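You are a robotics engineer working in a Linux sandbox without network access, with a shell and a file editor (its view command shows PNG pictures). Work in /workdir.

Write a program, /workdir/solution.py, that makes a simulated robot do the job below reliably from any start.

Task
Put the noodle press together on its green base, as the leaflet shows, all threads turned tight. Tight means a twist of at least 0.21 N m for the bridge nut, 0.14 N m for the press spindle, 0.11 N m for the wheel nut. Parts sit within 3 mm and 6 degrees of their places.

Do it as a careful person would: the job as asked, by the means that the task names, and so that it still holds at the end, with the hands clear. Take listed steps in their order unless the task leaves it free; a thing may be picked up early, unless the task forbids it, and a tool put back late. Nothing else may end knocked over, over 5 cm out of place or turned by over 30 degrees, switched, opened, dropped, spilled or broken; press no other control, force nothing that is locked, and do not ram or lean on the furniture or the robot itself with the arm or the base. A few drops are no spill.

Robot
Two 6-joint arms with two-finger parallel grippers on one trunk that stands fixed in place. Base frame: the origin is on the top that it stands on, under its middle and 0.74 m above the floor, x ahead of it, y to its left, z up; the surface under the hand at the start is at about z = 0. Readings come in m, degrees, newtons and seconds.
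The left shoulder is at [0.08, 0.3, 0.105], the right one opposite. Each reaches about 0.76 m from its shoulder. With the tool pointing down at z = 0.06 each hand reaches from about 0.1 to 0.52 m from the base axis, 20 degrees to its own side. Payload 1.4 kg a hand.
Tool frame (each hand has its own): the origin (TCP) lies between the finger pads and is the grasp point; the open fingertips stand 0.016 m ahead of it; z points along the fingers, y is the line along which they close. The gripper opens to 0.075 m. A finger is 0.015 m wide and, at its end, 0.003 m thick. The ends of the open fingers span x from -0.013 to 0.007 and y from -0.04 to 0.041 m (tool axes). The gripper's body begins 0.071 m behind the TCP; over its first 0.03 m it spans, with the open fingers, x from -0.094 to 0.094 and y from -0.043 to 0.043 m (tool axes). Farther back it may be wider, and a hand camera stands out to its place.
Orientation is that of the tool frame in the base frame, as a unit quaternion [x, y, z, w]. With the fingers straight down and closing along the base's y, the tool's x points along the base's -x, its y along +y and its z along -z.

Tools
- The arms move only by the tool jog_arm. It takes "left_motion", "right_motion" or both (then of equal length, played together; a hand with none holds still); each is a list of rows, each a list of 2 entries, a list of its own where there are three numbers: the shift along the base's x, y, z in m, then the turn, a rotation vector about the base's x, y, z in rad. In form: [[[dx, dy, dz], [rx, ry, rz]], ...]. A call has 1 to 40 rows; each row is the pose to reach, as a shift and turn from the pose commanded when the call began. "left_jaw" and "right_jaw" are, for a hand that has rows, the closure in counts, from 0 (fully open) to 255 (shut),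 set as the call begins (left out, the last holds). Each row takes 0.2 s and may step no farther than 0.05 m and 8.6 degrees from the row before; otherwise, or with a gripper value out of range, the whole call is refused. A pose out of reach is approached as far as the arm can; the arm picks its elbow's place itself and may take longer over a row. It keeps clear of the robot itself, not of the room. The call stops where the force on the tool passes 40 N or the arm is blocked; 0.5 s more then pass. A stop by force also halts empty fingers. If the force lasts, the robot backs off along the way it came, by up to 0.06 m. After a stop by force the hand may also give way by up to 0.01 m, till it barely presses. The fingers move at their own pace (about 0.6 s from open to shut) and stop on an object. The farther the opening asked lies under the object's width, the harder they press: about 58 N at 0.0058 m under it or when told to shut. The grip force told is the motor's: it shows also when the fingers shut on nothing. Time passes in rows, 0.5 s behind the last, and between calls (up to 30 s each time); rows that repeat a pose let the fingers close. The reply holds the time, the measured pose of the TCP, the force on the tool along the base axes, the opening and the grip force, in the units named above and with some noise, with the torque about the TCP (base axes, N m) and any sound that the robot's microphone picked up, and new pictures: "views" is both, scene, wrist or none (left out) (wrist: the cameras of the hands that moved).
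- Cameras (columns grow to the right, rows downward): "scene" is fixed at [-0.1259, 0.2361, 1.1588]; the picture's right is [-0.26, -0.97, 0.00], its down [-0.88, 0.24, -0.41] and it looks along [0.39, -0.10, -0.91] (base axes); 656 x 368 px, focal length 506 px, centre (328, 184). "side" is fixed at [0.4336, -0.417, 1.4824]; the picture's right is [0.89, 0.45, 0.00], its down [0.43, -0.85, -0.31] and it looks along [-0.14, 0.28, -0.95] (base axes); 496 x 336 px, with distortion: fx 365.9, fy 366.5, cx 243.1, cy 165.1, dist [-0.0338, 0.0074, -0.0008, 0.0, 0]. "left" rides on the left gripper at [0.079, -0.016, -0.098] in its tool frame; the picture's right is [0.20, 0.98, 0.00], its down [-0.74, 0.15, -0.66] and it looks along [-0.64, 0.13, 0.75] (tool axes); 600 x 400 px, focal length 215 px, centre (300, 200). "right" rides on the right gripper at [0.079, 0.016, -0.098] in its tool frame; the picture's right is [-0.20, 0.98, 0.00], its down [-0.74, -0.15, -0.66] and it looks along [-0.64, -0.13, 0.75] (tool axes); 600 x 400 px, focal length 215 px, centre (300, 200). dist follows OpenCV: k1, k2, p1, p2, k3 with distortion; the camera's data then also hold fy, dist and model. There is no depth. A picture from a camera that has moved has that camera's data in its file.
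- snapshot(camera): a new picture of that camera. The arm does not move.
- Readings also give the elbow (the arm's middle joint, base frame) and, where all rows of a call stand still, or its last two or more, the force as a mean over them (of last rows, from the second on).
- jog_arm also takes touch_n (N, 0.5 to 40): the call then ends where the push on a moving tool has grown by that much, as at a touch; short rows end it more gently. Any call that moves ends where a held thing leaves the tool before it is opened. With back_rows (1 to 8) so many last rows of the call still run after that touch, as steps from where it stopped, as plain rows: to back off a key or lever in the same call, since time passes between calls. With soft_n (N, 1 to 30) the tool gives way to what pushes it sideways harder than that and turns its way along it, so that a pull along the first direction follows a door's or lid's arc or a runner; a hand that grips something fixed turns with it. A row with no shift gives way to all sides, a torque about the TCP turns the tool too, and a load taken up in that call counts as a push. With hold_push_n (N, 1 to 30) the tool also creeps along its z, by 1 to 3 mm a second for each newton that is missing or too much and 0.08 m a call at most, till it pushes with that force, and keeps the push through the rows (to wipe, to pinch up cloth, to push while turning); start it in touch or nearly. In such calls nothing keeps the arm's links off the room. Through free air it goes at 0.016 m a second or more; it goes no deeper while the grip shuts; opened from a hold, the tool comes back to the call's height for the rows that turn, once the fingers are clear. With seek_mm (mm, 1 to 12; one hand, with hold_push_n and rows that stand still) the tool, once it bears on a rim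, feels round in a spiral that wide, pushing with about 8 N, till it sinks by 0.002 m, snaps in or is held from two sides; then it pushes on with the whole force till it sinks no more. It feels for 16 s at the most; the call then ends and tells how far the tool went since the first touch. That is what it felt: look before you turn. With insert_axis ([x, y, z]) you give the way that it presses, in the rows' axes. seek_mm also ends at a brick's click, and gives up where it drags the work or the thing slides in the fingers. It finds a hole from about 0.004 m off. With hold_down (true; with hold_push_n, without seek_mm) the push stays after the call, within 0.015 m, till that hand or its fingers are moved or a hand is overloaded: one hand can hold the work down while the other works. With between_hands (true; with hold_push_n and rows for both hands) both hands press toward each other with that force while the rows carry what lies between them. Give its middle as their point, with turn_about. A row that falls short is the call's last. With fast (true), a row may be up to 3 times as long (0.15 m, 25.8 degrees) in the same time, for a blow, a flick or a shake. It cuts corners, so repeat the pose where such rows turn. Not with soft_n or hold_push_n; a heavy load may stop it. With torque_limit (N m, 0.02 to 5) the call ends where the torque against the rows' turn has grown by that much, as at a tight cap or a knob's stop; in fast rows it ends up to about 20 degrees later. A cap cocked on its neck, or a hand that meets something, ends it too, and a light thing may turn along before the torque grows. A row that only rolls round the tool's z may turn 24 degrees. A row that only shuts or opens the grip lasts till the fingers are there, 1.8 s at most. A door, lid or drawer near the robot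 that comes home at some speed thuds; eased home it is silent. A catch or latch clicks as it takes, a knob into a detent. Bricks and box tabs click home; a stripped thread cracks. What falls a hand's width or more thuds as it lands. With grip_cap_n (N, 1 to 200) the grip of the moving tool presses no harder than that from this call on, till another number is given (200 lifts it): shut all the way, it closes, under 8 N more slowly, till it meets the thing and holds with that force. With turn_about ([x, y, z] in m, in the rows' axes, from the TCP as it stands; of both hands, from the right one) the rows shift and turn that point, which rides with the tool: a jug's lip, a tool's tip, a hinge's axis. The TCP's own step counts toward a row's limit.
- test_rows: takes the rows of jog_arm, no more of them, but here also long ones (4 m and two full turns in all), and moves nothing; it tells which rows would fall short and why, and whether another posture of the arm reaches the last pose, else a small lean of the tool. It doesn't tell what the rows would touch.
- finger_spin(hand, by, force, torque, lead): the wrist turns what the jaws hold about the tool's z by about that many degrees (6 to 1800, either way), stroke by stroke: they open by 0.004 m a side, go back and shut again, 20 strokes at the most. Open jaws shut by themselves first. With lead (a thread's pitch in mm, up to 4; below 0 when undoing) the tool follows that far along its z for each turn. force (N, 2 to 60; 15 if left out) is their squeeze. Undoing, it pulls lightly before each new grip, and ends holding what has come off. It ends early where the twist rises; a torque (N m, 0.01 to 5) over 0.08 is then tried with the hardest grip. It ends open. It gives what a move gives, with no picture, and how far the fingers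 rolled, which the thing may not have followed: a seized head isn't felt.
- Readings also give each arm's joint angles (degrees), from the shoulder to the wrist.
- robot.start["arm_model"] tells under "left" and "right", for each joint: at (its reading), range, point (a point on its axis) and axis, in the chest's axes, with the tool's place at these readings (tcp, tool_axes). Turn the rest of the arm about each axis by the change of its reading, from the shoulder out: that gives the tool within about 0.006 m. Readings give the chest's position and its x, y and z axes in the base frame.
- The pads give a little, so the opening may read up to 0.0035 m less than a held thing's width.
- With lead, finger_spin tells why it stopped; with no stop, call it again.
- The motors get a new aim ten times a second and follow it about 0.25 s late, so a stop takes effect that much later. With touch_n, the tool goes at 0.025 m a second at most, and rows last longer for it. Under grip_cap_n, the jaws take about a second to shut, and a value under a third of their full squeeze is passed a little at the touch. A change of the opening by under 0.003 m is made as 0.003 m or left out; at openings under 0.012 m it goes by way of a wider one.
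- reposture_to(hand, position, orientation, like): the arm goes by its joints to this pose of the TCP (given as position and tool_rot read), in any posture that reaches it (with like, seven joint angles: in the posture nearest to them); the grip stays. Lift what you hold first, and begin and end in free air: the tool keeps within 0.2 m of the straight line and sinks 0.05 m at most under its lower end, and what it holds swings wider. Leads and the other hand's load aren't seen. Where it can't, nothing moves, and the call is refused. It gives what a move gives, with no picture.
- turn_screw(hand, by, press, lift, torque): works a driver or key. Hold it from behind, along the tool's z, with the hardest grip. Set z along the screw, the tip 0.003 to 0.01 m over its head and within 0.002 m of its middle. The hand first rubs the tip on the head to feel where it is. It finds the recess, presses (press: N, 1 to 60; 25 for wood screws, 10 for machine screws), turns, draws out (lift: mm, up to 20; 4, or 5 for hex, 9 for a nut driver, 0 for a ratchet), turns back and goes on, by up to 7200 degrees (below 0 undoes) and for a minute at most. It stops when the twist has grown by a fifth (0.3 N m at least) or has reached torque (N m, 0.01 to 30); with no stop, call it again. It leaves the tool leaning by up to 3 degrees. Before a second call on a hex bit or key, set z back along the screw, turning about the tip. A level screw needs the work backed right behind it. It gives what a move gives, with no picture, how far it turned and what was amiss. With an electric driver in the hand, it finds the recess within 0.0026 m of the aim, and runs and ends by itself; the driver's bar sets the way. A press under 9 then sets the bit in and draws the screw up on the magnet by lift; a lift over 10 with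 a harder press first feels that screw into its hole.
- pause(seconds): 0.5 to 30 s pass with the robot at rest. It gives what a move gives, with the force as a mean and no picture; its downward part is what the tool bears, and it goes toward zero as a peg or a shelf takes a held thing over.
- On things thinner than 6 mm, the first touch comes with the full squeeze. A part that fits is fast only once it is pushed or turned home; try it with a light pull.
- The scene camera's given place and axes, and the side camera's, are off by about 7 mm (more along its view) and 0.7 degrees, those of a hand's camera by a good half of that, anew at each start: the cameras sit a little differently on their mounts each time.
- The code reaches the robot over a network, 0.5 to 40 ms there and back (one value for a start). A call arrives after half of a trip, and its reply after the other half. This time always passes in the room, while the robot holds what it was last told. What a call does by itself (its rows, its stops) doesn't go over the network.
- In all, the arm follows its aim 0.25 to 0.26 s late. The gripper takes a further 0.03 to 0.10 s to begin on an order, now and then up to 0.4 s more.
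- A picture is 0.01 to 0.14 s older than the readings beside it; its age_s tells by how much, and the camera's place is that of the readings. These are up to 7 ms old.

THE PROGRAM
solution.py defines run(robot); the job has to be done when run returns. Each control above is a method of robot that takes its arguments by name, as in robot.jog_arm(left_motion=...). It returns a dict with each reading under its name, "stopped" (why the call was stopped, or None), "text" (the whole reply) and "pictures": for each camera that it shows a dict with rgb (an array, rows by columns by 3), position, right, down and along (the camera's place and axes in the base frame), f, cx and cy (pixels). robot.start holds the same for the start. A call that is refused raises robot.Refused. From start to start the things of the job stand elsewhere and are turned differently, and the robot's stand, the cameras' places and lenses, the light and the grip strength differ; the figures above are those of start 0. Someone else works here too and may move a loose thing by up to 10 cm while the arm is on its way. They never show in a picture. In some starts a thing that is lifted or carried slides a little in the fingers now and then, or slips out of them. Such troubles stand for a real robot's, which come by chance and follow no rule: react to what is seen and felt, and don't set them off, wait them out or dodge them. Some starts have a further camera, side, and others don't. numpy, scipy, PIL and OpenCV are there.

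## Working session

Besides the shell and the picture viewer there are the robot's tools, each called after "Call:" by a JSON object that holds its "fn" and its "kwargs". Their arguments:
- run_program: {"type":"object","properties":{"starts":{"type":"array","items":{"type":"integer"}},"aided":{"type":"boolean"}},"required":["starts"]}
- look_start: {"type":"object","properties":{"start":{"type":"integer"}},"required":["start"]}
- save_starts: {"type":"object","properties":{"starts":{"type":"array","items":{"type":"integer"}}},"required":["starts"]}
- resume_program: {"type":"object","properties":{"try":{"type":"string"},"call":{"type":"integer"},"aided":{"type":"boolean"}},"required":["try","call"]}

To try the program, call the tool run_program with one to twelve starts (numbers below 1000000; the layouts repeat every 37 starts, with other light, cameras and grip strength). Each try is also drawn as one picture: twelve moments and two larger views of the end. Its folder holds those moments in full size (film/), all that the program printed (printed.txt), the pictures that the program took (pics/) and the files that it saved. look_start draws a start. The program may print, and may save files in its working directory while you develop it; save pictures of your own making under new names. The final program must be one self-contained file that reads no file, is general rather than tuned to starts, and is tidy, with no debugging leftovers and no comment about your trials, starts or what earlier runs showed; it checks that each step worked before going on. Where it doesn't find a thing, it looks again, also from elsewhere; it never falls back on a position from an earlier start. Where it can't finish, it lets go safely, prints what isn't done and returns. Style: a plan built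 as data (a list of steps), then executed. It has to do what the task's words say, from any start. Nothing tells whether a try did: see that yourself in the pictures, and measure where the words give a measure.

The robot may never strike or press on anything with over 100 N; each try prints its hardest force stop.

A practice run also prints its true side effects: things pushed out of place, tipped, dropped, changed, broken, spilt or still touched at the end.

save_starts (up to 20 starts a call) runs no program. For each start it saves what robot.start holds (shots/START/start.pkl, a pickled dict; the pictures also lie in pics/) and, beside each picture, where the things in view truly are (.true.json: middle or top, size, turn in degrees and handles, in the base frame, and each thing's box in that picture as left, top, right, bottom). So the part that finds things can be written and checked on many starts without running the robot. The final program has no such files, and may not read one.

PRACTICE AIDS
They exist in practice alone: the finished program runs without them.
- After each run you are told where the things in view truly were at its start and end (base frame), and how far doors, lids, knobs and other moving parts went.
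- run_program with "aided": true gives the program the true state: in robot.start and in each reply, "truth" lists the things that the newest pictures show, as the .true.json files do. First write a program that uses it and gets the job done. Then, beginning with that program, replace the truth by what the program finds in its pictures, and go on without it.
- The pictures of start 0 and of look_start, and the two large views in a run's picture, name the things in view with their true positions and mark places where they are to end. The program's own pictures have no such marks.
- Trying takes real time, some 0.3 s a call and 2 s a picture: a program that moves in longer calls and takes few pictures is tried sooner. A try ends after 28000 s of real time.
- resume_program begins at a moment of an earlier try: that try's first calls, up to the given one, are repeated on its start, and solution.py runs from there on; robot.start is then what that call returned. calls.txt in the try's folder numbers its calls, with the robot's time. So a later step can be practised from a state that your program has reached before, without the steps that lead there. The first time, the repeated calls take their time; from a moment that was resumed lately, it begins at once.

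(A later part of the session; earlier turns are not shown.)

View /workdir/v/a.png

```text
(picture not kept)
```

```bash
cd /workdir; cat src/50_motion.py
```

```text
# ---------------------------------------------------------------- free space and ways through it

class Trouble(Exception):
    """Something did not go as planned."""


class BadGrip(Trouble):
    """The thing has to be held differently."""


class NoWay(Trouble):
    """An arm is hemmed in."""


AMPLE = 0.04
RANDOM = np.random.default_rng(0)


@lru_cache(None)
def body_balls(kind):
    """Points all through a thing, as balls without size."""
    points = []
    for piece in SHAPES[kind]:
        if piece.half:
            section = list(product(*(np.linspace(-half, half, int(half / 0.008) + 2) for half in piece.half)))
        else:
            section = [radius * np.array([np.cos(angle), np.sin(angle)]) for radius in np.arange(piece.radius, 0, -0.018)
                       for angle in np.linspace(0, 2 * np.pi, int(radius / 0.003) + 5, endpoint=False)]
        heights = np.linspace(piece.low, piece.high, int((piece.high - piece.low) / 0.02) + 2)
        points += [(*spot, height, 0) for spot in section for height in heights]
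    return np.array(points)


def gaps_between(balls, others):
    """Distances between the surfaces of each ball and each other ball."""
    first, second = balls[..., :3], np.swapaxes(others[..., :3], -1, -2)
    square = (first**2).sum(-1, keepdims=True) - 2 * first @ second + (second**2).sum(-2, keepdims=True)
    return np.sqrt(np.maximum(square, 0)) - balls[..., 3:] - others[..., None, :, 3]


class Space:
    """The room that one arm has, with its jaws at some opening and perhaps a load (kind, pose in the tool)."""

    def __init__(self, world, hand, opening, load=None, without=(), other_q=None):
        self.hand, self.error, other = hand, world.belief["arm", hand], OTHER[hand]
        self.carried = hand_balls(hand, opening)
        self.fingers = slice(len(self.carried) - 2 * len(FINGER_BALLS), len(self.carried))
        if load:
            self.carried = np.vstack([self.carried, place_balls(load[1], body_balls(load[0]))])
        things = [(thing.kind, world.pose(thing)) for thing in world.things if thing.holder != hand and thing not in without]
        self.obstacles = [(SHAPES[kind], inverse(pose)) for kind, pose in things]
        self.bounds = np.float32([place_balls(pose, np.r_[bounding_ball(kind)][None])[0] for kind, pose in things])
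        links = true_links(other, world.stances[other].q if other_q is None else other_q, world.belief["arm", other])
        moving = np.concatenate([arm_balls(links), place_balls(links[-1], HAND_HULL)], -2).reshape(-1, 4)
        self.robot = np.float32(np.vstack([MAST_BALLS, foot_balls(hand), foot_balls(other), moving]))

    def joints(self, poses):
        return true_joints(self.hand, poses, self.error)

    def room(self, q):
        """For rows of joint angles, the least distance to anything (AMPLE at most)."""
        if len(q) > 400:
            return np.concatenate([self.room(q[i:i + 400]) for i in range(0, len(q), 400)])
        links = true_links(self.hand, q, self.error)
        arm, carried = np.float32(arm_balls(links)), np.float32(place_balls(links[-1], self.carried))
        balls = np.concatenate([carried, arm[:, 3:]], 1).reshape(-1, 4)
        gaps = np.minimum(balls[:, 2] - balls[:, 3], gaps_between(balls, self.robot).min(-1))
        for (pieces, into), near in zip(self.obstacles, gaps_between(self.bounds, balls) < AMPLE):
            if near.any():
                local = carry(into, balls[near, :3])
                gaps[near] = np.min([gaps[near]] + [piece_distance(piece, local) - balls[near, 3] for piece in pieces], 0)
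        gaps = gaps.reshape(len(q), len(self.carried) + arm.shape[1] - 3) - 3 * MM
        gaps[:, self.fingers] += 7 * MM
        own = gaps_between(carried[:, ::2], arm[:, :11]).min((1, 2))
        wrist_out = carry(inverse(links[0]), links[4][:, None, :3, 3])[:, 0, 0] - 0.05
        return np.min([gaps.min(1), own, wrist_out], 0).clip(None, AMPLE)

    def ease(self, poses):
        """For tool poses: 1 where they are comfortable, 0 or less where they can't be taken."""
        q = self.joints(poses.reshape(-1, 4, 4))
        ease = np.minimum((joint_leeway(q) - 2.5 * DEG) / (6 * DEG), ramp(q[:, 2], 27 * DEG, 50 * DEG))
        ease[ease > 0] = np.minimum(ease[ease > 0], (self.room(q[ease > 0]) - 2 * MM) / (4 * MM))
        return ease.reshape(poses.shape[:-2])

    def way(self, start, goal):
        """Postures between which the arm can move straight in its joints."""
        ends = np.array([start, goal])
        rooms = self.room(ends)
        for margin, tries in ((0.025, 120), (0.014, 400), (0.007, 1200)):

            def reach(first, last):
                q = np.linspace(first, last, int(joint_travel(last - first) / margin) + 2)
                wanted = np.minimum(margin, (rooms - 1.5 * MM + 0.15 * joint_travel(q[:, None] - ends)).min(1))
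                for i in range(0, len(q), 16):
                    blocked = np.flatnonzero(self.room(q[i:i + 16]) < wanted[i:i + 16])
                    if len(blocked):
                        return q[max(i + blocked[0] - 2, 0)]
                return last

            way = connect(start, goal, reach, tries)
            if way:
                return shorten(way, reach)
        raise NoWay("there is no free way for the arm")


def joint_travel(change):
    """About how far any point of the arm moves for a change of its joints."""
    return length(change * [0.5, 0.5, 0.45, 0.27, 0.2, 0.14])


def connect(start, goal, reach, tries):
    """Grows a tree of postures from either end till they meet."""
    if reach(start, goal) is goal:
        return [start, goal]
    trees = [[start]], [[goal]]

    def grow(tree, target):
        branch = tree[joint_travel(np.array([branch[-1] for branch in tree]) - target).argmin()]
        end = reach(branch[-1], target)
        if joint_travel(end - branch[-1]) > 0:
            tree.append(branch + [end])
        return end

    for attempt in range(tries):
        own, other = trees[attempt % 2], trees[1 - attempt % 2]
        upward = np.array([0, -0.5, -0.3, 0, 0, 0]) + RANDOM.normal(size=6) * [0.4, 0.3, 0.3, 0.4, 0.4, 0.6]
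        target = own[RANDOM.integers(len(own))][-1] + RANDOM.uniform(0.1, 1) * upward
        end = grow(own, np.clip(target, JOINT_LOW + 4 * DEG, JOINT_HIGH - 4 * DEG))
        if own[-1][-1] is end and grow(other, end) is end:
            return trees[0][-1] + trees[1][-1][-2::-1]
    return None


def shorten(way, reach):
    for _ in range(2 if len(way) > 2 else 0):
        rest = [q for first, last in zip(way, way[1:]) for q in np.linspace(first, last, 4)[1:]]
        way = way[:1]
        while rest:
            farthest = next((i for i in range(len(rest) - 1, 0, -1) if reach(way[-1], rest[i]) is rest[i]), 0)
            way, rest = way + [rest[farthest]], rest[farthest + 1:]
    return way


# ---------------------------------------------------------------- moving an arm

def paced(hand, q, speed):
    """Rows along a finely given path that start and end gently."""
    poses = tool_pose(hand, q)
    steps = step_between(poses[:-1], poses[1:])
    rows = np.max([length(steps[:, :3]) / 0.045, length(steps[:, 3:]) / (8 * DEG),
                   np.abs(np.diff(q, axis=0)).max(1) / (12 * DEG)], 0) / speed
    done = np.r_[0, np.cumsum(rows + 1e-9)]
    shares = np.r_[0.3, 0.7, np.ones(int(done[-1])), 0.6, 0.25] if done[-1] > 0.4 else np.ones(1)
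    return np.array([np.interp(np.cumsum(shares) / shares.sum() * done[-1], done, joint) for joint in q.T]).T


class Arm:
    """Moves one arm in true coordinates.  Its aim is the posture it would have if nothing held it back."""

    def __init__(self, robot, world, hand):
        self.robot, self.world, self.hand = robot, world, hand
        self.aim, self.reply, self.held, self.hold = self.q, robot.start, None, None

    @property
    def q(self):
        return self.world.stances[self.hand].q

    @property
    def opening(self):
        return self.world.stances[self.hand].opening

    @property
    def pose(self):
        return self.world.tool(self.hand)

    @property
    def aimed_pose(self):
        return self.world.arm_at(self.hand, self.aim + self.world.belief[self.world.stances[self.hand]])[0]

    def joints(self, poses):
        belief = self.world.belief
        return true_joints(self.hand, poses, belief["arm", self.hand]) - belief[self.world.stances[self.hand]]

    def space(self, without=()):
        load = self.held and (self.held.kind, self.world.local(self.held))
        return Space(self.world, self.hand, self.opening, load, without)

    def strain(self, q, push):
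        """How far beyond each posture the soft joints must aim for the tool to push down with that force."""
        slopes = [(tool_pose(self.hand, q + step) - tool_pose(self.hand, q))[:, 2, 3] for step in np.eye(6) * 1e-4]
        return -push * 1e4 * np.transpose(slopes) / JOINT_STIFFNESS

    def follow(self, q, pressing=False, push=0.0, opening=None, **options):
        """Runs through postures, one a row; tells whether it came to their end."""
        if opening is not None:
            options[self.hand + "_jaw"] = int(np.clip(round(255 * (1 - opening / FULL_OPENING)), 0, 255))
        q = q + self.strain(q, push) if push else q
        while len(q):
            rows = step_between(tool_pose(self.hand, self.aim), tool_pose(self.hand, q[:40]))
            count = np.r_[length(rows[:, 3:]) > 140 * DEG, True].argmax()
            options[self.hand + "_motion"] = rows[:count].reshape(-1, 2, 3).tolist()
            self.reply = self.robot.jog_arm(**options)
            self.world.note(self.reply)
            whole = not self.reply["stopped"] and "out of reach" not in self.reply["text"]
            self.aim, q = q[count - 1] if whole and (pressing or count < len(q)) else self.q, q[count:]
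            if self.held and (self.opening < 0.25 * self.hold.width or "left the tool" in self.reply["text"]):
                self.world.lose(self.held)
                self.held, self.aim = None, self.q
                raise Trouble("it slipped out of the fingers")
            if not whole:
                return False
        return True

    def glide(self, pose, speed=0.6, **options):
        """Moves the tool in a straight line."""
        start = self.aimed_pose
        q = self.joints(nudged(start, np.linspace(0, 1, 30)[:, None] * step_between(start, pose)))
        return self.follow(paced(self.hand, q, speed), **options)

    def nudge(self, step):
        """Shifts and turns the aim of a tool that may be touching something."""
        return self.glide(nudged(self.aimed_pose, step), 0.35, pressing=True)

    def ease_off(self):
        """Takes back a downward push of unknown size."""
        start = self.pose[2, 3]
        for _ in range(8):
            if self.read("force")[2] < 2 or self.pose[2, 3] > start + 0.002:
                return
            self.glide(shift(z=0.006) @ self.pose)

    def travel(self, goal, **options):
        """Moves to a posture round whatever is in the way."""
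        way = self.space().way(self.aim, goal)
        rows = [paced(self.hand, np.linspace(first, last, 40), 0.8 if self.held else 1.0) for first, last in zip(way, way[1:])]
        if not self.follow(np.vstack(rows), **options):
            raise Trouble("the arm was stopped on its way")

    def settle(self, pose, within=0.7 * MM, tries=4):
        """Makes up for the joints' friction till the tool is at the pose; tells how far off it stays."""
        for _ in range(tries):
            miss = step_between(self.pose, pose)
            if length(miss[:3] * [1, 1, 0.6]) < within and length(miss[3:]) < max(0.7 * DEG, 5 * within):
                break
            self.glide(pose)
        return length((self.pose - pose)[:3, 3])

    def stay(self, rows=1, **options):
        return self.follow(np.tile(self.aim, (rows, 1)), **{"pressing": True, **options})

    def relax(self, push=0.0):
        """Takes the aim back to where the arm is, but for a downward push."""
        self.follow(paced(self.hand, np.linspace(self.aim, self.q, 8), 0.9), push=push, pressing=True)

    def release(self):
        """Stops pressing, then opens the jaws."""
        self.relax()
        if self.held:
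            self.world.hand_over(self.held, None, spread_of(1, 1))
        self.held = None
        self.stay(opening=self.hold.opening, pressing=False)

    def read(self, name):
        return np.array(self.reply[f"{self.hand}_{name}"])
```

```bash
cd /workdir; cat src/60_plan.py; sed -n '/^FINGER_BALLS/,$p' src/20_shapes.py | head -70
```

```text
# ---------------------------------------------------------------- choosing hand and grip

Hold = namedtuple("Hold", "pose width opening merit pinched")
Transfer = namedtuple("Transfer", "hand hold spin goal towed", defaults=[False])


def holds(width, opening, low, tilts, radius=0.0, azimuths=(0,), merit=0.0, flat=False):
    """Ways to hold a thing (mm, degrees), with the best tilt first.

    The fingertips reach down to low.  They close on the thing's axis, or on a wall at that radius.
    """
    found = []
    for (rank, tilt), azimuth, side in product(enumerate(tilts), azimuths, (1, -1) if radius else (1,)):
        tool = turn(1, np.pi - tilt * DEG) @ shift(z=-6 * MM)
        depth = -carry(tool, FINGER[2:5] * MM)[:, 2].min()
        middle = turn(2, azimuth * DEG) @ shift(0, side * radius * MM, low * MM + depth)
        pinched = carry(middle, np.array([(0, 0, 1), (0, 0, -1), (1, 0, 0), (-1, 0, 0)][:4 if flat or radius else 2]) * 8 * MM)
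        found.append(Hold(middle @ tool, width * MM, opening * MM, merit - 0.08 * rank, pinched))
    return found


def hooks(x, y, z, tilts, azimuths, rolls):
    """Ways to put the lowest point of the shut fingertips on a point of a thing (mm, degrees)."""
    return [Hold(shift(x * MM, y * MM, z * MM) @ turn(2, azimuth * DEG) @ turn(1, np.pi - tilt * DEG) @ turn(2, roll * DEG)
                 @ shift(-7 * MM * np.cos(roll * DEG), 0, -13.5 * MM), 0.0, 0.0, 0.0, None)
            for tilt, azimuth, roll in product(tilts, azimuths, rolls)]


def slanted(straight, height, slants):
    """Holds that lean toward one finger's side, about a point of the thing's axis (mm, degrees)."""
    return [hold._replace(pose=shift(z=height * MM) @ turn(0, slant * DEG) @ shift(z=-height * MM) @ hold.pose)
            for hold, slant in product(straight, slants)]


@lru_cache(None)
def flank_holds(kind, tilts=(48, -42, 58, -56, 138, -132, 124, -120, 90, -90), play=12):
    """Ways to hold a round thing across its axis that keep the fingertips off the table however it rests."""
    width, top, found = HOLDS[kind][0].width, height_of(kind), []
    half = np.array([width / 2, 0, top / 2])
    for tilt, share in product(tilts, (0.5, 0.25, 0.75)[:3 if top > 0.04 else 1]):
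        tool = shift(z=share * top) @ turn(1, np.pi - tilt * DEG) @ shift(z=-6 * MM)
        ahead = np.sign(tool[:3, 2].round(3))
        too_far = ((carry(tool, FINGER[2:5] * MM) - half * UP) * ahead).max(0) - half + 3.5 * MM
        found.append(Hold(shift(*-ahead * too_far.clip(0)) @ tool, width, min(width + play * MM, FULL_OPENING),
                          -abs(share - 0.5), (share * top + np.array([[8], [-8]]) * MM) * UP))
    return found


def fallen_holds(kind):
    """Ways to hold a round thing that has fallen over: across its axis or, if it is short, from end to end."""
    top = height_of(kind)
    middle = shift(z=top / 2) @ turn(0, np.array([90, -90]) * DEG) @ shift(z=-max(6 * MM, 0.018 - HOLDS[kind][0].width / 2))
    pinched = np.array([(1, 0, 0), (-1, 0, 0), (0, 1, 0), (0, -1, 0)]) * 8 * MM + top / 2 * UP
    return flank_holds(kind) + [Hold(pose, top, top + 0.012, -0.3, pinched) for pose in middle if top + 0.012 < FULL_OPENING]


def lying_tows(kind):
    """Ways to grip a slender lying thing at a slant, from far off."""
    if height_of(kind) < 1.5 * HOLDS[kind][0].width:
        return []
    return [tow for hold in flank_holds(kind, (55, -55, 48, -48, 125, -125, 132, -132), 36)[::3]
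            for tow in slanted([hold], height_of(kind) / 2 / MM, (25, -25, 42, -42))]


HOLDS = {
    "drip pan": holds(2.4, 18, 6, (15, 0, 30, -15, 45), radius=50.4),
    "noodle sieve": holds(2.6, 18, 15, (15, 0, 30, -15, 45), radius=46),
    "short pillar": holds(23, 40, 34, (61, 58, 64, 40, 20, 0, -20)),
    "tall pillar": holds(23, 40, 48, (45, 55, 35, 65, 20, 0, -20)),
    "barrel yoke": holds(67, 75, 2.5, (30, 40, 20, 0, -20), azimuths=(42, -42, 0)),
    "noodle die": holds(54.6, 68, 6.5, (15, 30, 0, 45, -20)),
    "dough barrel": holds(53, 72, 28, (30, 45, 15, 0, 55, -20)),
    "wooden plunger": holds(40, 58, 63, (35, 45, 25, 60, 10, -10)),
    "thrust pad": holds(19.4, 34, 9.5, (30, 40, 20, 50, 0, -20)),
    "press bridge": holds(30, 48, 3, (30, 40, 20, 0, -20), flat=True)
    + holds(26, 44, 16, (30, 40, 50, 20, 0), azimuths=(30, 60, 90, -30, -60), merit=-0.4),
    "bridge nut": holds(28, 44, 4, (42, 35, 46, 25, 0, -20)),
    "press spindle": holds(26, 42, 31, (65, 55, 75, 45, 90, 35, 105, -60, -45, -75, -90, 120, 132)),
    "hand wheel": holds(9.5, 22, 2.5, (35, 42, 25, 0, -20), radius=40.7),
    "wheel nut": holds(24, 40, 3, (42, 35, 46, 25, 0, -20)),
}
# Ways to drag a thing that is out of reach of the holds: by a hole, by the rim, or gripped at a slant.
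TOWS = {
    "barrel yoke": hooks(-ROD_X, 0, 7, (40, 44), range(-90, 91, 15), [0]),
    "press bridge": hooks(-ROD_X, 0, 11, (40, 44), range(-90, 91, 15), [0]),
    "hand wheel": hooks(-21, -12, 7, (46, 52, 58), (10, 20, 30, 40, 50), (90, -90)),
    "bridge nut": slanted(holds(28, 42, 9, (-20, 0, -32)), 12, (16, -16)),
    "wheel nut": slanted(holds(24, 38, 8, (-20, 0, -32)), 10, (16, -16)),
}
FOLDS = {"barrel yoke": 2, "press bridge": 2, "hand wheel": 6}
PARK = np.array([50, -25, 92, 70, 0, 0]) * DEG


def mirrored(hand, q):
    """A posture given for the left arm, for either arm."""
    return q * [SIDE[hand], 1, 1, 1, SIDE[hand], SIDE[hand]]


def hover(kind):
    """How far over its grip a hand is clear of a thing's top."""
    return max(0.05, 0.8 * height_of(kind))


def lift_for(world, thing):
    """How far a thing must go straight up to be free, also of a rod that it sits on."""
    pose = inverse(world.pose(world.the("base"))) @ world.pose(thing)
    rods = carry(inverse(pose), np.array([(x * MM, 0, pose[2, 3] + 0.005) for x in (ROD_X, -ROD_X)]))
    on_rod = piece_distance(SHAPES[thing.kind][0], rods).min() < 0.006
    return max(hover(thing.kind), on_rod * (0.225 - pose[2, 3]))


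def symmetries(kind, steps=36):
    count = FOLDS.get(kind, steps)
    return turn(2, np.arange(count) * 2 * np.pi / count)


def comfort(space, tools, rise, slant=0.3):
    """How well the tool takes each pose and moves straight up from it, with a liking for much room and a straight wrist.

    Poses at which the fingers' line of closing slants more than allowed are out of the question.
    """
    ease = np.where(np.abs(tools[..., 2, 1]) < slant, 1.0, 0.0)
    for height in np.roll(np.linspace(0, rise, int(rise / 0.04) + 2), 1):
        ease[ease > 0] = np.minimum(ease[ease > 0], space.ease(shift(z=height) @ tools[ease > 0]))
    q = space.joints(shift(z=0.02) @ tools[ease > 0])
    balls = np.hstack([place_balls(shift(*-arm_root(hand)[:2]) @ tools[ease > 0], HAND_HULL) for hand in SIDE])
    from_foot = (piece_distance(SHAPES["foot plate"][0], balls) - balls[..., 3]).min(-1)
    ease[ease > 0] += 0.7 + ramp(from_foot, -0.05, 0.04) + 10 * space.room(q) - 0.25 * q[:, 4] ** 2 - 0.05 * q[:, 5] ** 2
    return np.where(ease > 0, ease, -np.inf)


class Chooser:
    """Works out who takes a thing how, and whether it must be set down on the way."""

    def __init__(self, world, thing, spent=()):
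        kind, upright = thing.kind, world.pose(thing)[2, 2] > 0.7
        self.world, self.thing, self.spent, self.fallen = world, thing, spent, kind in TUMBLING and not upright
        self.options = list(product(SIDE, fallen_holds(kind) if self.fallen else HOLDS[kind]))
        self.tows = TOWS.get(kind, []) if upright else lying_tows(kind)
        self.space = lru_cache(None)(lambda hand, opening: Space(world, hand, opening, None, [thing], mirrored(OTHER[hand], PARK)))
        self.spots, self.merits = self.free_spots(self.fallen or kind in LYING)
        self.leaving = lru_cache(None)(lambda i: self.rate_leaving(self.options[i], self.spots))
        self.taking = lru_cache(None)(lambda i: self.rate_spots(self.options[i], self.spots))

    def rate(self, option, poses, rise, spins=None):
        """The comfort of a hand and hold, for poses of the thing and each of its symmetries."""
        hand, hold = option
        tools = poses[..., None, :, :] @ (symmetries(self.thing.kind) if spins is None else spins) @ hold.pose
        return comfort(self.space(hand, hold.opening), tools, rise, 0.3 if self.thing.holder else 0.15) + hold.merit / 2

    def free_spots(self, lying):
        """Poses on the table with room round them, where the thing hasn't been yet; and how good each is."""
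        kind, now = self.thing.kind, self.world.pose(self.thing)
        yaws = np.arange(0, 360 / FOLDS.get(kind, 1), 30) if kind in FOLDS or lying else [0]
        x, y, yaw = np.array(list(product(np.arange(0.14, 0.56, 0.04), np.arange(-0.56, 0.57, 0.04), yaws))).T
        spots = shift(x, y) @ turn(2, yaw * DEG) @ attitudes(kind)[int(lying)]
        room = self.room_at(spots)
        free = (room > 0.014) & (np.abs((inverse(self.world.pose(self.world.the("base"))) @ spots)[:, :2, 3]) < [0.55, 0.33]).all(1)
        for place in self.spent:
            free &= np.hypot(x - place[0], y - place[1]) > 0.03
        return spots[free], 30 * np.minimum(room[free] - 0.03, 0) - length((spots[free] - now)[:, :2, 3])

    def raised(self, option, spots):
        """Where to let go over spots of one attitude: a hand that leans far can't bring a squat thing all the way down."""
        tools = spots.reshape(-1, 1, 4, 4)[:1] @ symmetries(None) @ option[1].pose
        balls = place_balls(tools, np.vstack([PALM_BALLS, CAMERA_BALLS]))
        lowest = (balls[..., 2] - balls[..., 3]).min(-1).max(initial=-np.inf)
        squat = self.thing.kind in TUMBLING and height_of(self.thing.kind) < 0.025
        return shift(z=np.clip(0.008 - lowest, 0, 0.018 if squat else 0.003)) @ spots

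    def rate_spots(self, option, spots):
        return self.rate(option, spots, hover(self.thing.kind), symmetries(self.thing.kind, 12)).max(1)

    def rate_leaving(self, option, spots):
        """How well a hand and hold suit leaving the thing at each spot."""
        raised = self.raised(option, spots)
        return self.rate_spots(option, raised) - 60 * (raised - spots)[:, 2, 3]

    def room_at(self, poses):
        """How far the thing would be from all others at each pose."""
        points, obstacles = carry(poses, body_balls(self.thing.kind)[::2, :3]), self.space("left", 0.0).obstacles
        return np.min([piece_distance(piece._replace(bore=0), carry(into, points)).min(-1)
                       for pieces, into in obstacles for piece in pieces], 0)

    def choose(self, goal, rise, turning, allowed):
        """The next transfer: to the goal (then its own goal is None), or to a spot on the table."""
        now, spins = self.world.pose(self.thing), symmetries(self.thing.kind)
        takes = np.array([self.rate(option, now, lift_for(self.world, self.thing)) for option in self.options])
        put, ends = self.rate_standing() if self.fallen else (self.rate_goal(goal, rise, turning), [None] * len(takes))
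        while takes.max() > 0 and put.max() > 0:
            take = takes.max(1)
            best = (take + put).argmax()
            weakest = min(take[best], put[best])
            relay = weakest < min(1.5, take.max() - 0.3, put.max() - 0.3) and self.relay(take, put, weakest + 0.3)
            if weakest < 0 and not relay:
                break
            best, spot = relay or (best, ends[best])
            (hand, hold), spin = self.options[best], takes[best].argmax()
            if allowed(hand, now @ spins[spin] @ hold.pose):
                return Transfer(hand, hold, spins[spin], spot)
            takes[best, spin] = -np.inf
        if put.max() < 0:
            raise Trouble("neither hand can reach its place")
        return self.tow(now, spins, allowed) or self.roll(now, allowed)

    def easiest(self, tows, now, spins, allowed):
        """The hand, hold and spin with which the thing is best dragged, if there are any."""
        backed, options = shift(z=np.array([[0], [-hover(self.thing.kind)]])), list(product(SIDE, tows))
        eases = [self.space(hand, hold.opening).ease(now @ spins @ hold.pose @ backed).min(0) for hand, hold in options]
        for ease, ((hand, hold), spin) in sorted(zip(np.ravel(eases), product(options, spins)), key=lambda pair: -pair[0]):
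            if ease > 0 and allowed(hand, now @ spin @ hold.pose):
                return hand, hold, spin
        return None, None, None

    def roll(self, now, allowed):
        """A transfer that strokes over the thing's top, so that it rolls or slides toward more room or better reach."""
        kind, middle = self.thing.kind, middle_of(self.thing.kind, now)
        half = carry(now, body_balls(kind)[:, :3])[:, 2].max() - middle[2]
        lying = abs(now[2, 2]) < 0.7
        ways = unit(np.cross(UP, now[:3, 2])) * [[1], [-1]] if lying else symmetries(None, 12)[:, :3, 0]
        awkward = np.min([np.abs(length((middle + 0.025 * ways - arm_root(hand))[:, :2]) - 0.33) for hand in SIDE], 0)
        way = ways[np.argmax(np.minimum(self.room_at(shift(*0.025 * ways.T) @ now), 0.025) - 0.5 * awkward * (awkward > 0.15))]
        top = inverse(now) @ shift(*middle + half * (UP - 0.4 * way))
        strokes = [hold._replace(pose=top @ hold.pose) for hold in hooks(0, 0, 0, (10, 30, 50), range(0, 360, 20), (0, 90, -90))]
        hand, hold, spin = self.easiest(strokes, now, symmetries(None, 1), allowed)
        if not hand:
            raise Trouble("neither hand can take it")
        return Transfer(hand, hold, spin, shift(*way * (0.02 + half)) @ now, True)

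    def tow(self, now, spins, allowed):
        """A transfer that drags the thing toward where an arm works best, as far as the way is clear."""
        hand, hold, spin = self.easiest(self.tows, now, spins, allowed)
        if not hand:
            return None
        inward, aside = (working_pose(hand) - now)[:3, 3], np.arange(-60, 61, 15)[:, None] * DEG
        heading, way = np.arctan2(inward[1], inward[0]) + aside, np.arange(0, 0.125, 0.01)
        poses = shift(way * np.cos(heading), way * np.sin(heading)) @ now
        clear = ((self.room_at(poses) > min(self.room_at(now) - MM, 0.016))
                 & (self.space(hand, hold.opening).ease(poses @ spin @ hold.pose) > 0))
        gain = np.cumprod(clear, 1) * way * np.cos(aside)
        return Transfer(hand, hold, spin, poses.reshape(-1, 4, 4)[gain.argmax()], True)

    def rate_goal(self, goal, rise, turning):
        """How well each option suits a goal, at which the thing may have to be turned."""
        rates = np.array([self.rate(option, goal, rise, symmetries(None) if turning else None) for option in self.options])
        strokes = (rates > 0).sum(1) * 10
        return rates.max(1) + (np.where(strokes >= 70, (strokes - 110) / 60, -np.inf) if turning else 0)

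    def rate_standing(self):
        """How well each option suits standing the thing up on the table, and at which spot."""
        spots, merit = self.free_spots(False)
        merit -= 1.5 * length(spots[:, :2, 3] - [0.3, 0])
        spots, merit = spots[np.argsort(-merit)[:50]], -np.sort(-merit)[:50]
        rates = np.array([self.rate_leaving(option, spots) + merit for option in self.options])
        ends = [self.raised(option, spot) for option, spot in zip(self.options, spots[rates.argmax(1)])]
        return np.where(rates.max(1) > -np.inf, rates.max(1).clip(0.1), -np.inf), ends

    def relay(self, take, put, to_beat):
        """The option and spot for a change of grip, if its weakest part beats that rate."""
        first, second = self.by_spots(take, self.leaving), self.by_spots(put, self.taking)
        weakest = np.minimum(first.max(0), second.max(0))
        total = np.where(weakest > to_beat, first.max(0) + second.max(0) + weakest + self.merits, -np.inf)
        if total.max(initial=-np.inf) == -np.inf:
            return None
        best = first[:, total.argmax()].argmax()
        return best, self.raised(self.options[best], self.spots[total.argmax()])

    def by_spots(self, rates, at_spots):
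        """For the best options of each hand, how good a transfer is that has its other end at each spot."""
        table = np.full((len(rates), len(self.spots)), -np.inf)
        for hand in SIDE:
            for i in [i for i in np.argsort(-rates) if rates[i] > 0 and self.options[i][0] == hand][:4]:
                table[i] = 0.8 * np.minimum(at_spots(i), rates[i]) + 0.1 * (at_spots(i) + rates[i])
        return table

    def spot_for(self, hand, hold):
        """A spot at which to set the thing down as it is held now; near the middle, either hand can take it again."""
        held = hand, hold._replace(pose=inverse(self.world.local(self.thing)))
        for lying in [True] if self.thing.kind in LYING else [False, True]:
            spots, merit = self.free_spots(lying)
            merit += self.rate_leaving(held, spots) - 2 * length(spots[:, :2, 3] - [0.3, 0])
            if merit.max(initial=-np.inf) > -np.inf:
                return self.raised(held, spots[merit.argmax()])
        raise BadGrip("there is no spot to set it down at")


@lru_cache(None)
def stock_postures():
    low, high = np.array([[-100, -60, 35, -30, -72, -110], [130, 50, 150, 82, 72, 110]]) * DEG
    return np.random.default_rng(0).uniform(low, high, (30000, 6))


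def viewpoint(world, space, point, distance, elevation, across=None):
    """A posture from which a hand's camera sees the point well, if possible across a direction."""
    q = mirrored(space.hand, stock_postures())
    cameras = tool_pose(space.hand, q + space.error[:6]) @ world.mount(space.hand)
    seen, back = carry(inverse(cameras), point[None])[:, 0], cameras[:, :3, 3] - point
    merit = -10 * np.abs(length(back) - distance) - 2.5 * np.abs(np.arcsin(unit(back)[:, 2]) - elevation)
    merit -= 0.6 * joint_travel(q - world.stances[space.hand].q)
    if across is not None:
        merit += 2.5 * np.abs(np.cross(unit(back * [1, 1, 0]), unit(across * [1, 1, 0]))[:, 2])
    framed = (np.abs(seen[:, 0]) < 0.85 * seen[:, 2]) & (np.abs(seen[:, 1] + 0.5 * seen[:, 2]) < 0.2 * seen[:, 2])
    ranked = np.flatnonzero(framed)[np.argsort(-merit[framed])]
    ranked = ranked[space.room(q[ranked]) > 0.03][:60]
    if not len(ranked):
        raise Trouble("there is no place to look from")
    targets = point + np.array(list(product((-0.012, 0.012), (-0.012, 0.012), (0, 0.02))))
    for i in ranked:
        eye = cameras[i, :3, 3]
        hidden = balls_hide(space.robot, eye, targets + 0.06 * unit(back[i]))
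        for pieces, into in space.obstacles:
            local = carry(into, np.vstack([eye, targets + 0.04 * unit(back[i])]))
            hidden |= np.any([piece_entry(piece, local[0], local[1:]) < 1 for piece in pieces], 0)
        merit[i] -= 4 * hidden.mean()
    return q[ranked[merit[ranked].argmax()]]
FINGER_BALLS = np.vstack([ball_row((4, 2, 11), (4, 3, -16), (4, 4.5), 5), ball_row((-5, 2, 9), (-21, 3, -14), (4, 5), 5),
                          ball_row((1, 6, -27), (-3, 11, -60), (7, 13), 4),
                          ball_row((-28, 6, -26), (-56, 11, -62), (7, 12), 4),
                          ball_row((-9, 3, -13), (-28, 11, -60), (5, 13), 4)])
HAND_HULL = np.array([(-40, 0, -100, 75), (-15, 0, -35, 65), (70, 0, -105, 45)]) * MM
MAST_BALLS = np.vstack([ball_row((0, 0, 15), (0, 0, 70), (55, 45), 2), ball_row((0, 0, 120), (-40, 0, 600), (45, 110), 7)])


def hand_balls(hand, opening):
    """The gripper and its camera as balls in the tool's frame; the fingers come last."""
    finger = FINGER_BALLS + [0, opening / 2, 0, 0]
    return np.vstack([PALM_BALLS, CAMERA_BALLS * [1, SIDE[hand], 1, 1], finger, finger * [1, -1, 1, 1]])


def place_balls(pose, balls):
    centres = carry(pose, balls[:, :3])
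    return np.concatenate([centres, np.broadcast_to(balls[:, 3:], centres.shape[:-1] + (1,))], -1)


def arm_balls(links):
    return np.concatenate([place_balls(links[i], balls) for i, balls in LINK_BALLS.items()], -2)


def foot_balls(hand):
    x, y, _ = arm_root(hand) / MM
    return ball_row((x, y, 20), (x + 15, y, 105), 52, 3)
```

```bash
cd /workdir; cat src/65_berth.py
```

```text
# ---------------------------------------------------------------- seating and screwing

class Berth:
    """An arm's work on a thing at its seat, which is entered from some height above it.

    Where the hand has no room to go all the way, the thing may be left to slide the rest, up to a limit.
    """

    def __init__(self, arm, thing, seat, entry, turning, slide=0.0):
        self.world, self.arm, self.thing, self.seat, self.entry = arm.world, arm, thing, seat, entry
        self.holes = np.array([(piece.x, 0, 0) for piece in SHAPES[thing.kind] if piece.colour == "hole"] or [(0, 0, 0)])
        self.yaw = self.stroke = 0.0
        yaws = yaw_of(symmetries(None, 72) if turning else symmetries(thing.kind))
        space = Space(self.world, arm.hand, arm.hold.opening, None, [thing], mirrored(OTHER[arm.hand], PARK))
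        rests = np.arange(0, slide + MM, 0.008)
        rates = np.array([comfort(space, self.tool(rest, yaws), entry + 0.022 - rest) for rest in rests])
        if rates.max() < 0:
            raise BadGrip("it can't be set down as it is held")
        self.rest, rates = next((rest, row) for rest, row in zip(rests, rates) if row.max() > 0)
        self.yaw, free = yaws[rates.argmax()], np.roll(rates > 0, -rates.argmax())
        if turning:
            ahead, behind = free.argmin() - 1, free[::-1].argmin()
            self.yaw, self.stroke = self.yaw + ahead * 5 * DEG, min(ahead + behind, 27) * 5 * DEG

    @property
    def grip(self):
        """The tool's pose in the thing's frame."""
        return inverse(self.world.local(self.thing)) if self.thing.holder else self.arm.hold.pose

    def tool(self, height, yaw=0.0):
        """The tool's pose that has the thing at this height over its seat."""
        return shift(z=height) @ self.seat() @ turn(2, self.yaw + yaw) @ self.grip

    @property
    def offset(self):
        return (self.arm.pose @ inverse(self.grip) - self.seat())[:3, 3]

    @property
    def heights(self):
        """How high over the seat the thing's holes are, or its middle."""
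        return carry(inverse(self.seat()) @ self.arm.pose @ inverse(self.grip), self.holes) @ self.seat()[2, :3]

    def is_down(self, height):
        """Whether the thing has got to this height; deep in, it may stay a little higher for drooping in the fingers."""
        return self.heights.max() < height + np.clip(0.4 * (self.entry - height), 0.0035, 0.0055)

    @property
    def swung(self):
        return yaw_of(self.arm.pose @ inverse(self.tool(0)))

    def postures(self):
        """Postures that span the arm's work here."""
        heights, yaws = np.meshgrid(np.linspace(0, self.entry + 0.03, 4), np.linspace(0, -self.stroke, int(3 * self.stroke) + 1))
        return self.arm.joints(self.tool(heights.ravel(), yaws.ravel()))

    def shove(self, up):
        """Moves the thing up or down and toward the seat's axis; one with two holes is also straightened."""
        askew = step_between(self.arm.pose, self.tool(0))[3:] * (len(self.holes) > 1)
        self.arm.nudge(np.r_[-0.7 * self.offset[:2], up, 0.6 * askew])

    def sink(self, height, within):
        """Lowers the thing toward a height, gently; tells whether it got there."""
        for _ in range(int(max(self.offset[2] - height, 0) / 0.04) + 4):
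            way = self.offset[2] - height
            if way < within:
                return True
            self.shove(-min(way - 0.005, 0.04) if way > 0.016 else -way - 0.5 * MM)
            if self.arm.read("force")[2] > (5.5 if len(self.holes) == 1 else 2.5):
                break
        return self.offset[2] < height + within

    def straighten(self, up):
        """Stops pressing, and brings the thing upright onto the seat's axis, so much higher."""
        self.arm.relax()
        self.arm.settle(self.tool(self.offset[2] + up), 0.9 * MM, 3)

    def feel(self):
        """Feels for the way in: round in a spiral, or by swaying the thing about the lower of its holes."""
        arm, beat = self.arm, np.linspace(0, 2 * np.pi, 25)[1:]
        if len(self.holes) == 1:
            self.straighten(0.002)
            arm.stay(hold_push_n=6, seek_mm=5, insert_axis=[0, 0, -1], pressing=False)
            arm.ease_off()
            if 0.02 < self.offset[2] < self.entry - 0.02:
                self.straighten(0)
        else:
            pivot = self.world.pose(self.thing) @ shift(*self.holes[self.heights.argmin()])
            sway = pivot @ shift(0.003 * np.sin(3 * beat)) @ turn(2, 2.5 * DEG * np.sin(beat)) @ inverse(pivot)
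            arm.follow(arm.joints(sway @ arm.aimed_pose), pressing=True)

    def insert(self, height, look):
        """Lowers the thing through the entry to a height, feeling for the way in where it is held up."""
        for goal, within in ((max(self.entry - 0.008, height), 0.002), (height, 0.001)):
            for tries_left in range(2 if self.entry > 0.1 or len(self.holes) > 1 else 1, -1, -1):
                if not self.sink(goal, within) or (len(self.holes) > 1 and goal > height):
                    look()
                if self.is_down(goal + MM * (goal > height)):
                    break
                if not tries_left:
                    raise Trouble("it doesn't go in")
                self.feel()

    def centre(self, place):
        """Shifts the seated thing right onto its place, so that the play of stacked parts doesn't add up."""
        kind = self.thing.kind
        aside = middle_of(kind, place) - middle_of(kind, self.world.pose(self.thing))
        if length(aside[:2]) > 0.5 * MM:
            goal = shift(*np.clip(aside[:2], -0.002, 0.002), 0.3 * MM) @ self.arm.pose
            self.arm.relax()
            self.arm.settle(goal, 0.45 * MM, 6)

    def withdraw(self):
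        """Lifts the thing off again; tells whether it came free."""
        for _ in range(24):
            if self.heights.min() > self.entry + 0.006:
                return True
            self.shove(0.014)
            if self.arm.read("force")[2] < -9:
                break
        return False

    def swing(self, start, end, height, speed, push=0.0, **options):
        """Swings the tool about the seat's axis, once the jaws have done as told; tells whether it got round."""
        arm = self.arm
        q = arm.joints(self.tool(height, np.linspace(start, end, 40)))
        return arm.follow(np.vstack([arm.aim, paced(arm.hand, np.vstack([arm.aim, q + arm.strain(q, push)]), speed)]), **options)

    def key(self):
        """Turns the thing on the end of a hexagon till it drops over it."""
        for yaw in np.arange(4 * DEG, min(self.stroke, 80 * DEG), 4 * DEG):
            if self.offset[2] < 0.004:
                break
            self.arm.follow(self.arm.joints(self.tool(self.offset[2], -yaw))[None], push=3, pressing=True)
        self.sink(0, 0.001)

    def start_thread(self):
        """Turns the thing into its thread, and tries with a light pull that it has caught."""
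        height = self.offset[2]
        self.swing(0, -self.stroke, height, 0.7, push=3, pressing=True)
        self.arm.relax(push=-3)
        if self.offset[2] > height + 0.004:
            raise Trouble("the thread has not caught")

    def tighten(self, height, torque):
        """Turns the thing stroke by stroke till it bears more than the torque.

        The fingers' squeeze limits the torque.  As they would slip off in a long stroke, the
        strokes are short once the thread resists.
        """
        arm, idle, twists, turned = self.arm, [0.04], [], 0.0
        angle, squeeze = self.stroke, 30.0
        while len(twists) < 14 and turned < 20 * np.pi:
            limit = {"torque_limit": 0.05 + 0.5 * torque} if angle == self.stroke else {}
            whole = self.swing(0, -angle, height, 0.8, pressing=True, opening=0, grip_cap_n=min(squeeze, 200), **limit)
            if abs(arm.opening - arm.hold.width) > 0.004:
                raise Trouble("the fingers slipped off it")
            twist = (arm.read("torque")[2] - np.median(idle)) * whole
            if whole and twist < 0.06:
                idle.append(arm.read("torque")[2])
                angle = self.stroke
            else:
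                twists.append(twist)
                angle, squeeze = 20 * DEG, squeeze * (1.25 if twist < torque + 0.12 and not limit else 1)
            turned -= self.swung
            if sum(twist > torque + 0.05 for twist in twists) >= 2 and len(twists) >= 4:
                return turned
            height = max(height + self.swung / (2 * np.pi) * MM, 1.5 * MM)
            self.swing(self.swung, 0, height, 1.0, opening=arm.hold.width + 0.012)
            arm.settle(self.tool(height), 1.8 * MM, 2)
        if max(twists, default=0) < torque + 0.03:
            raise Trouble("it doesn't get tight")
        return turned
```

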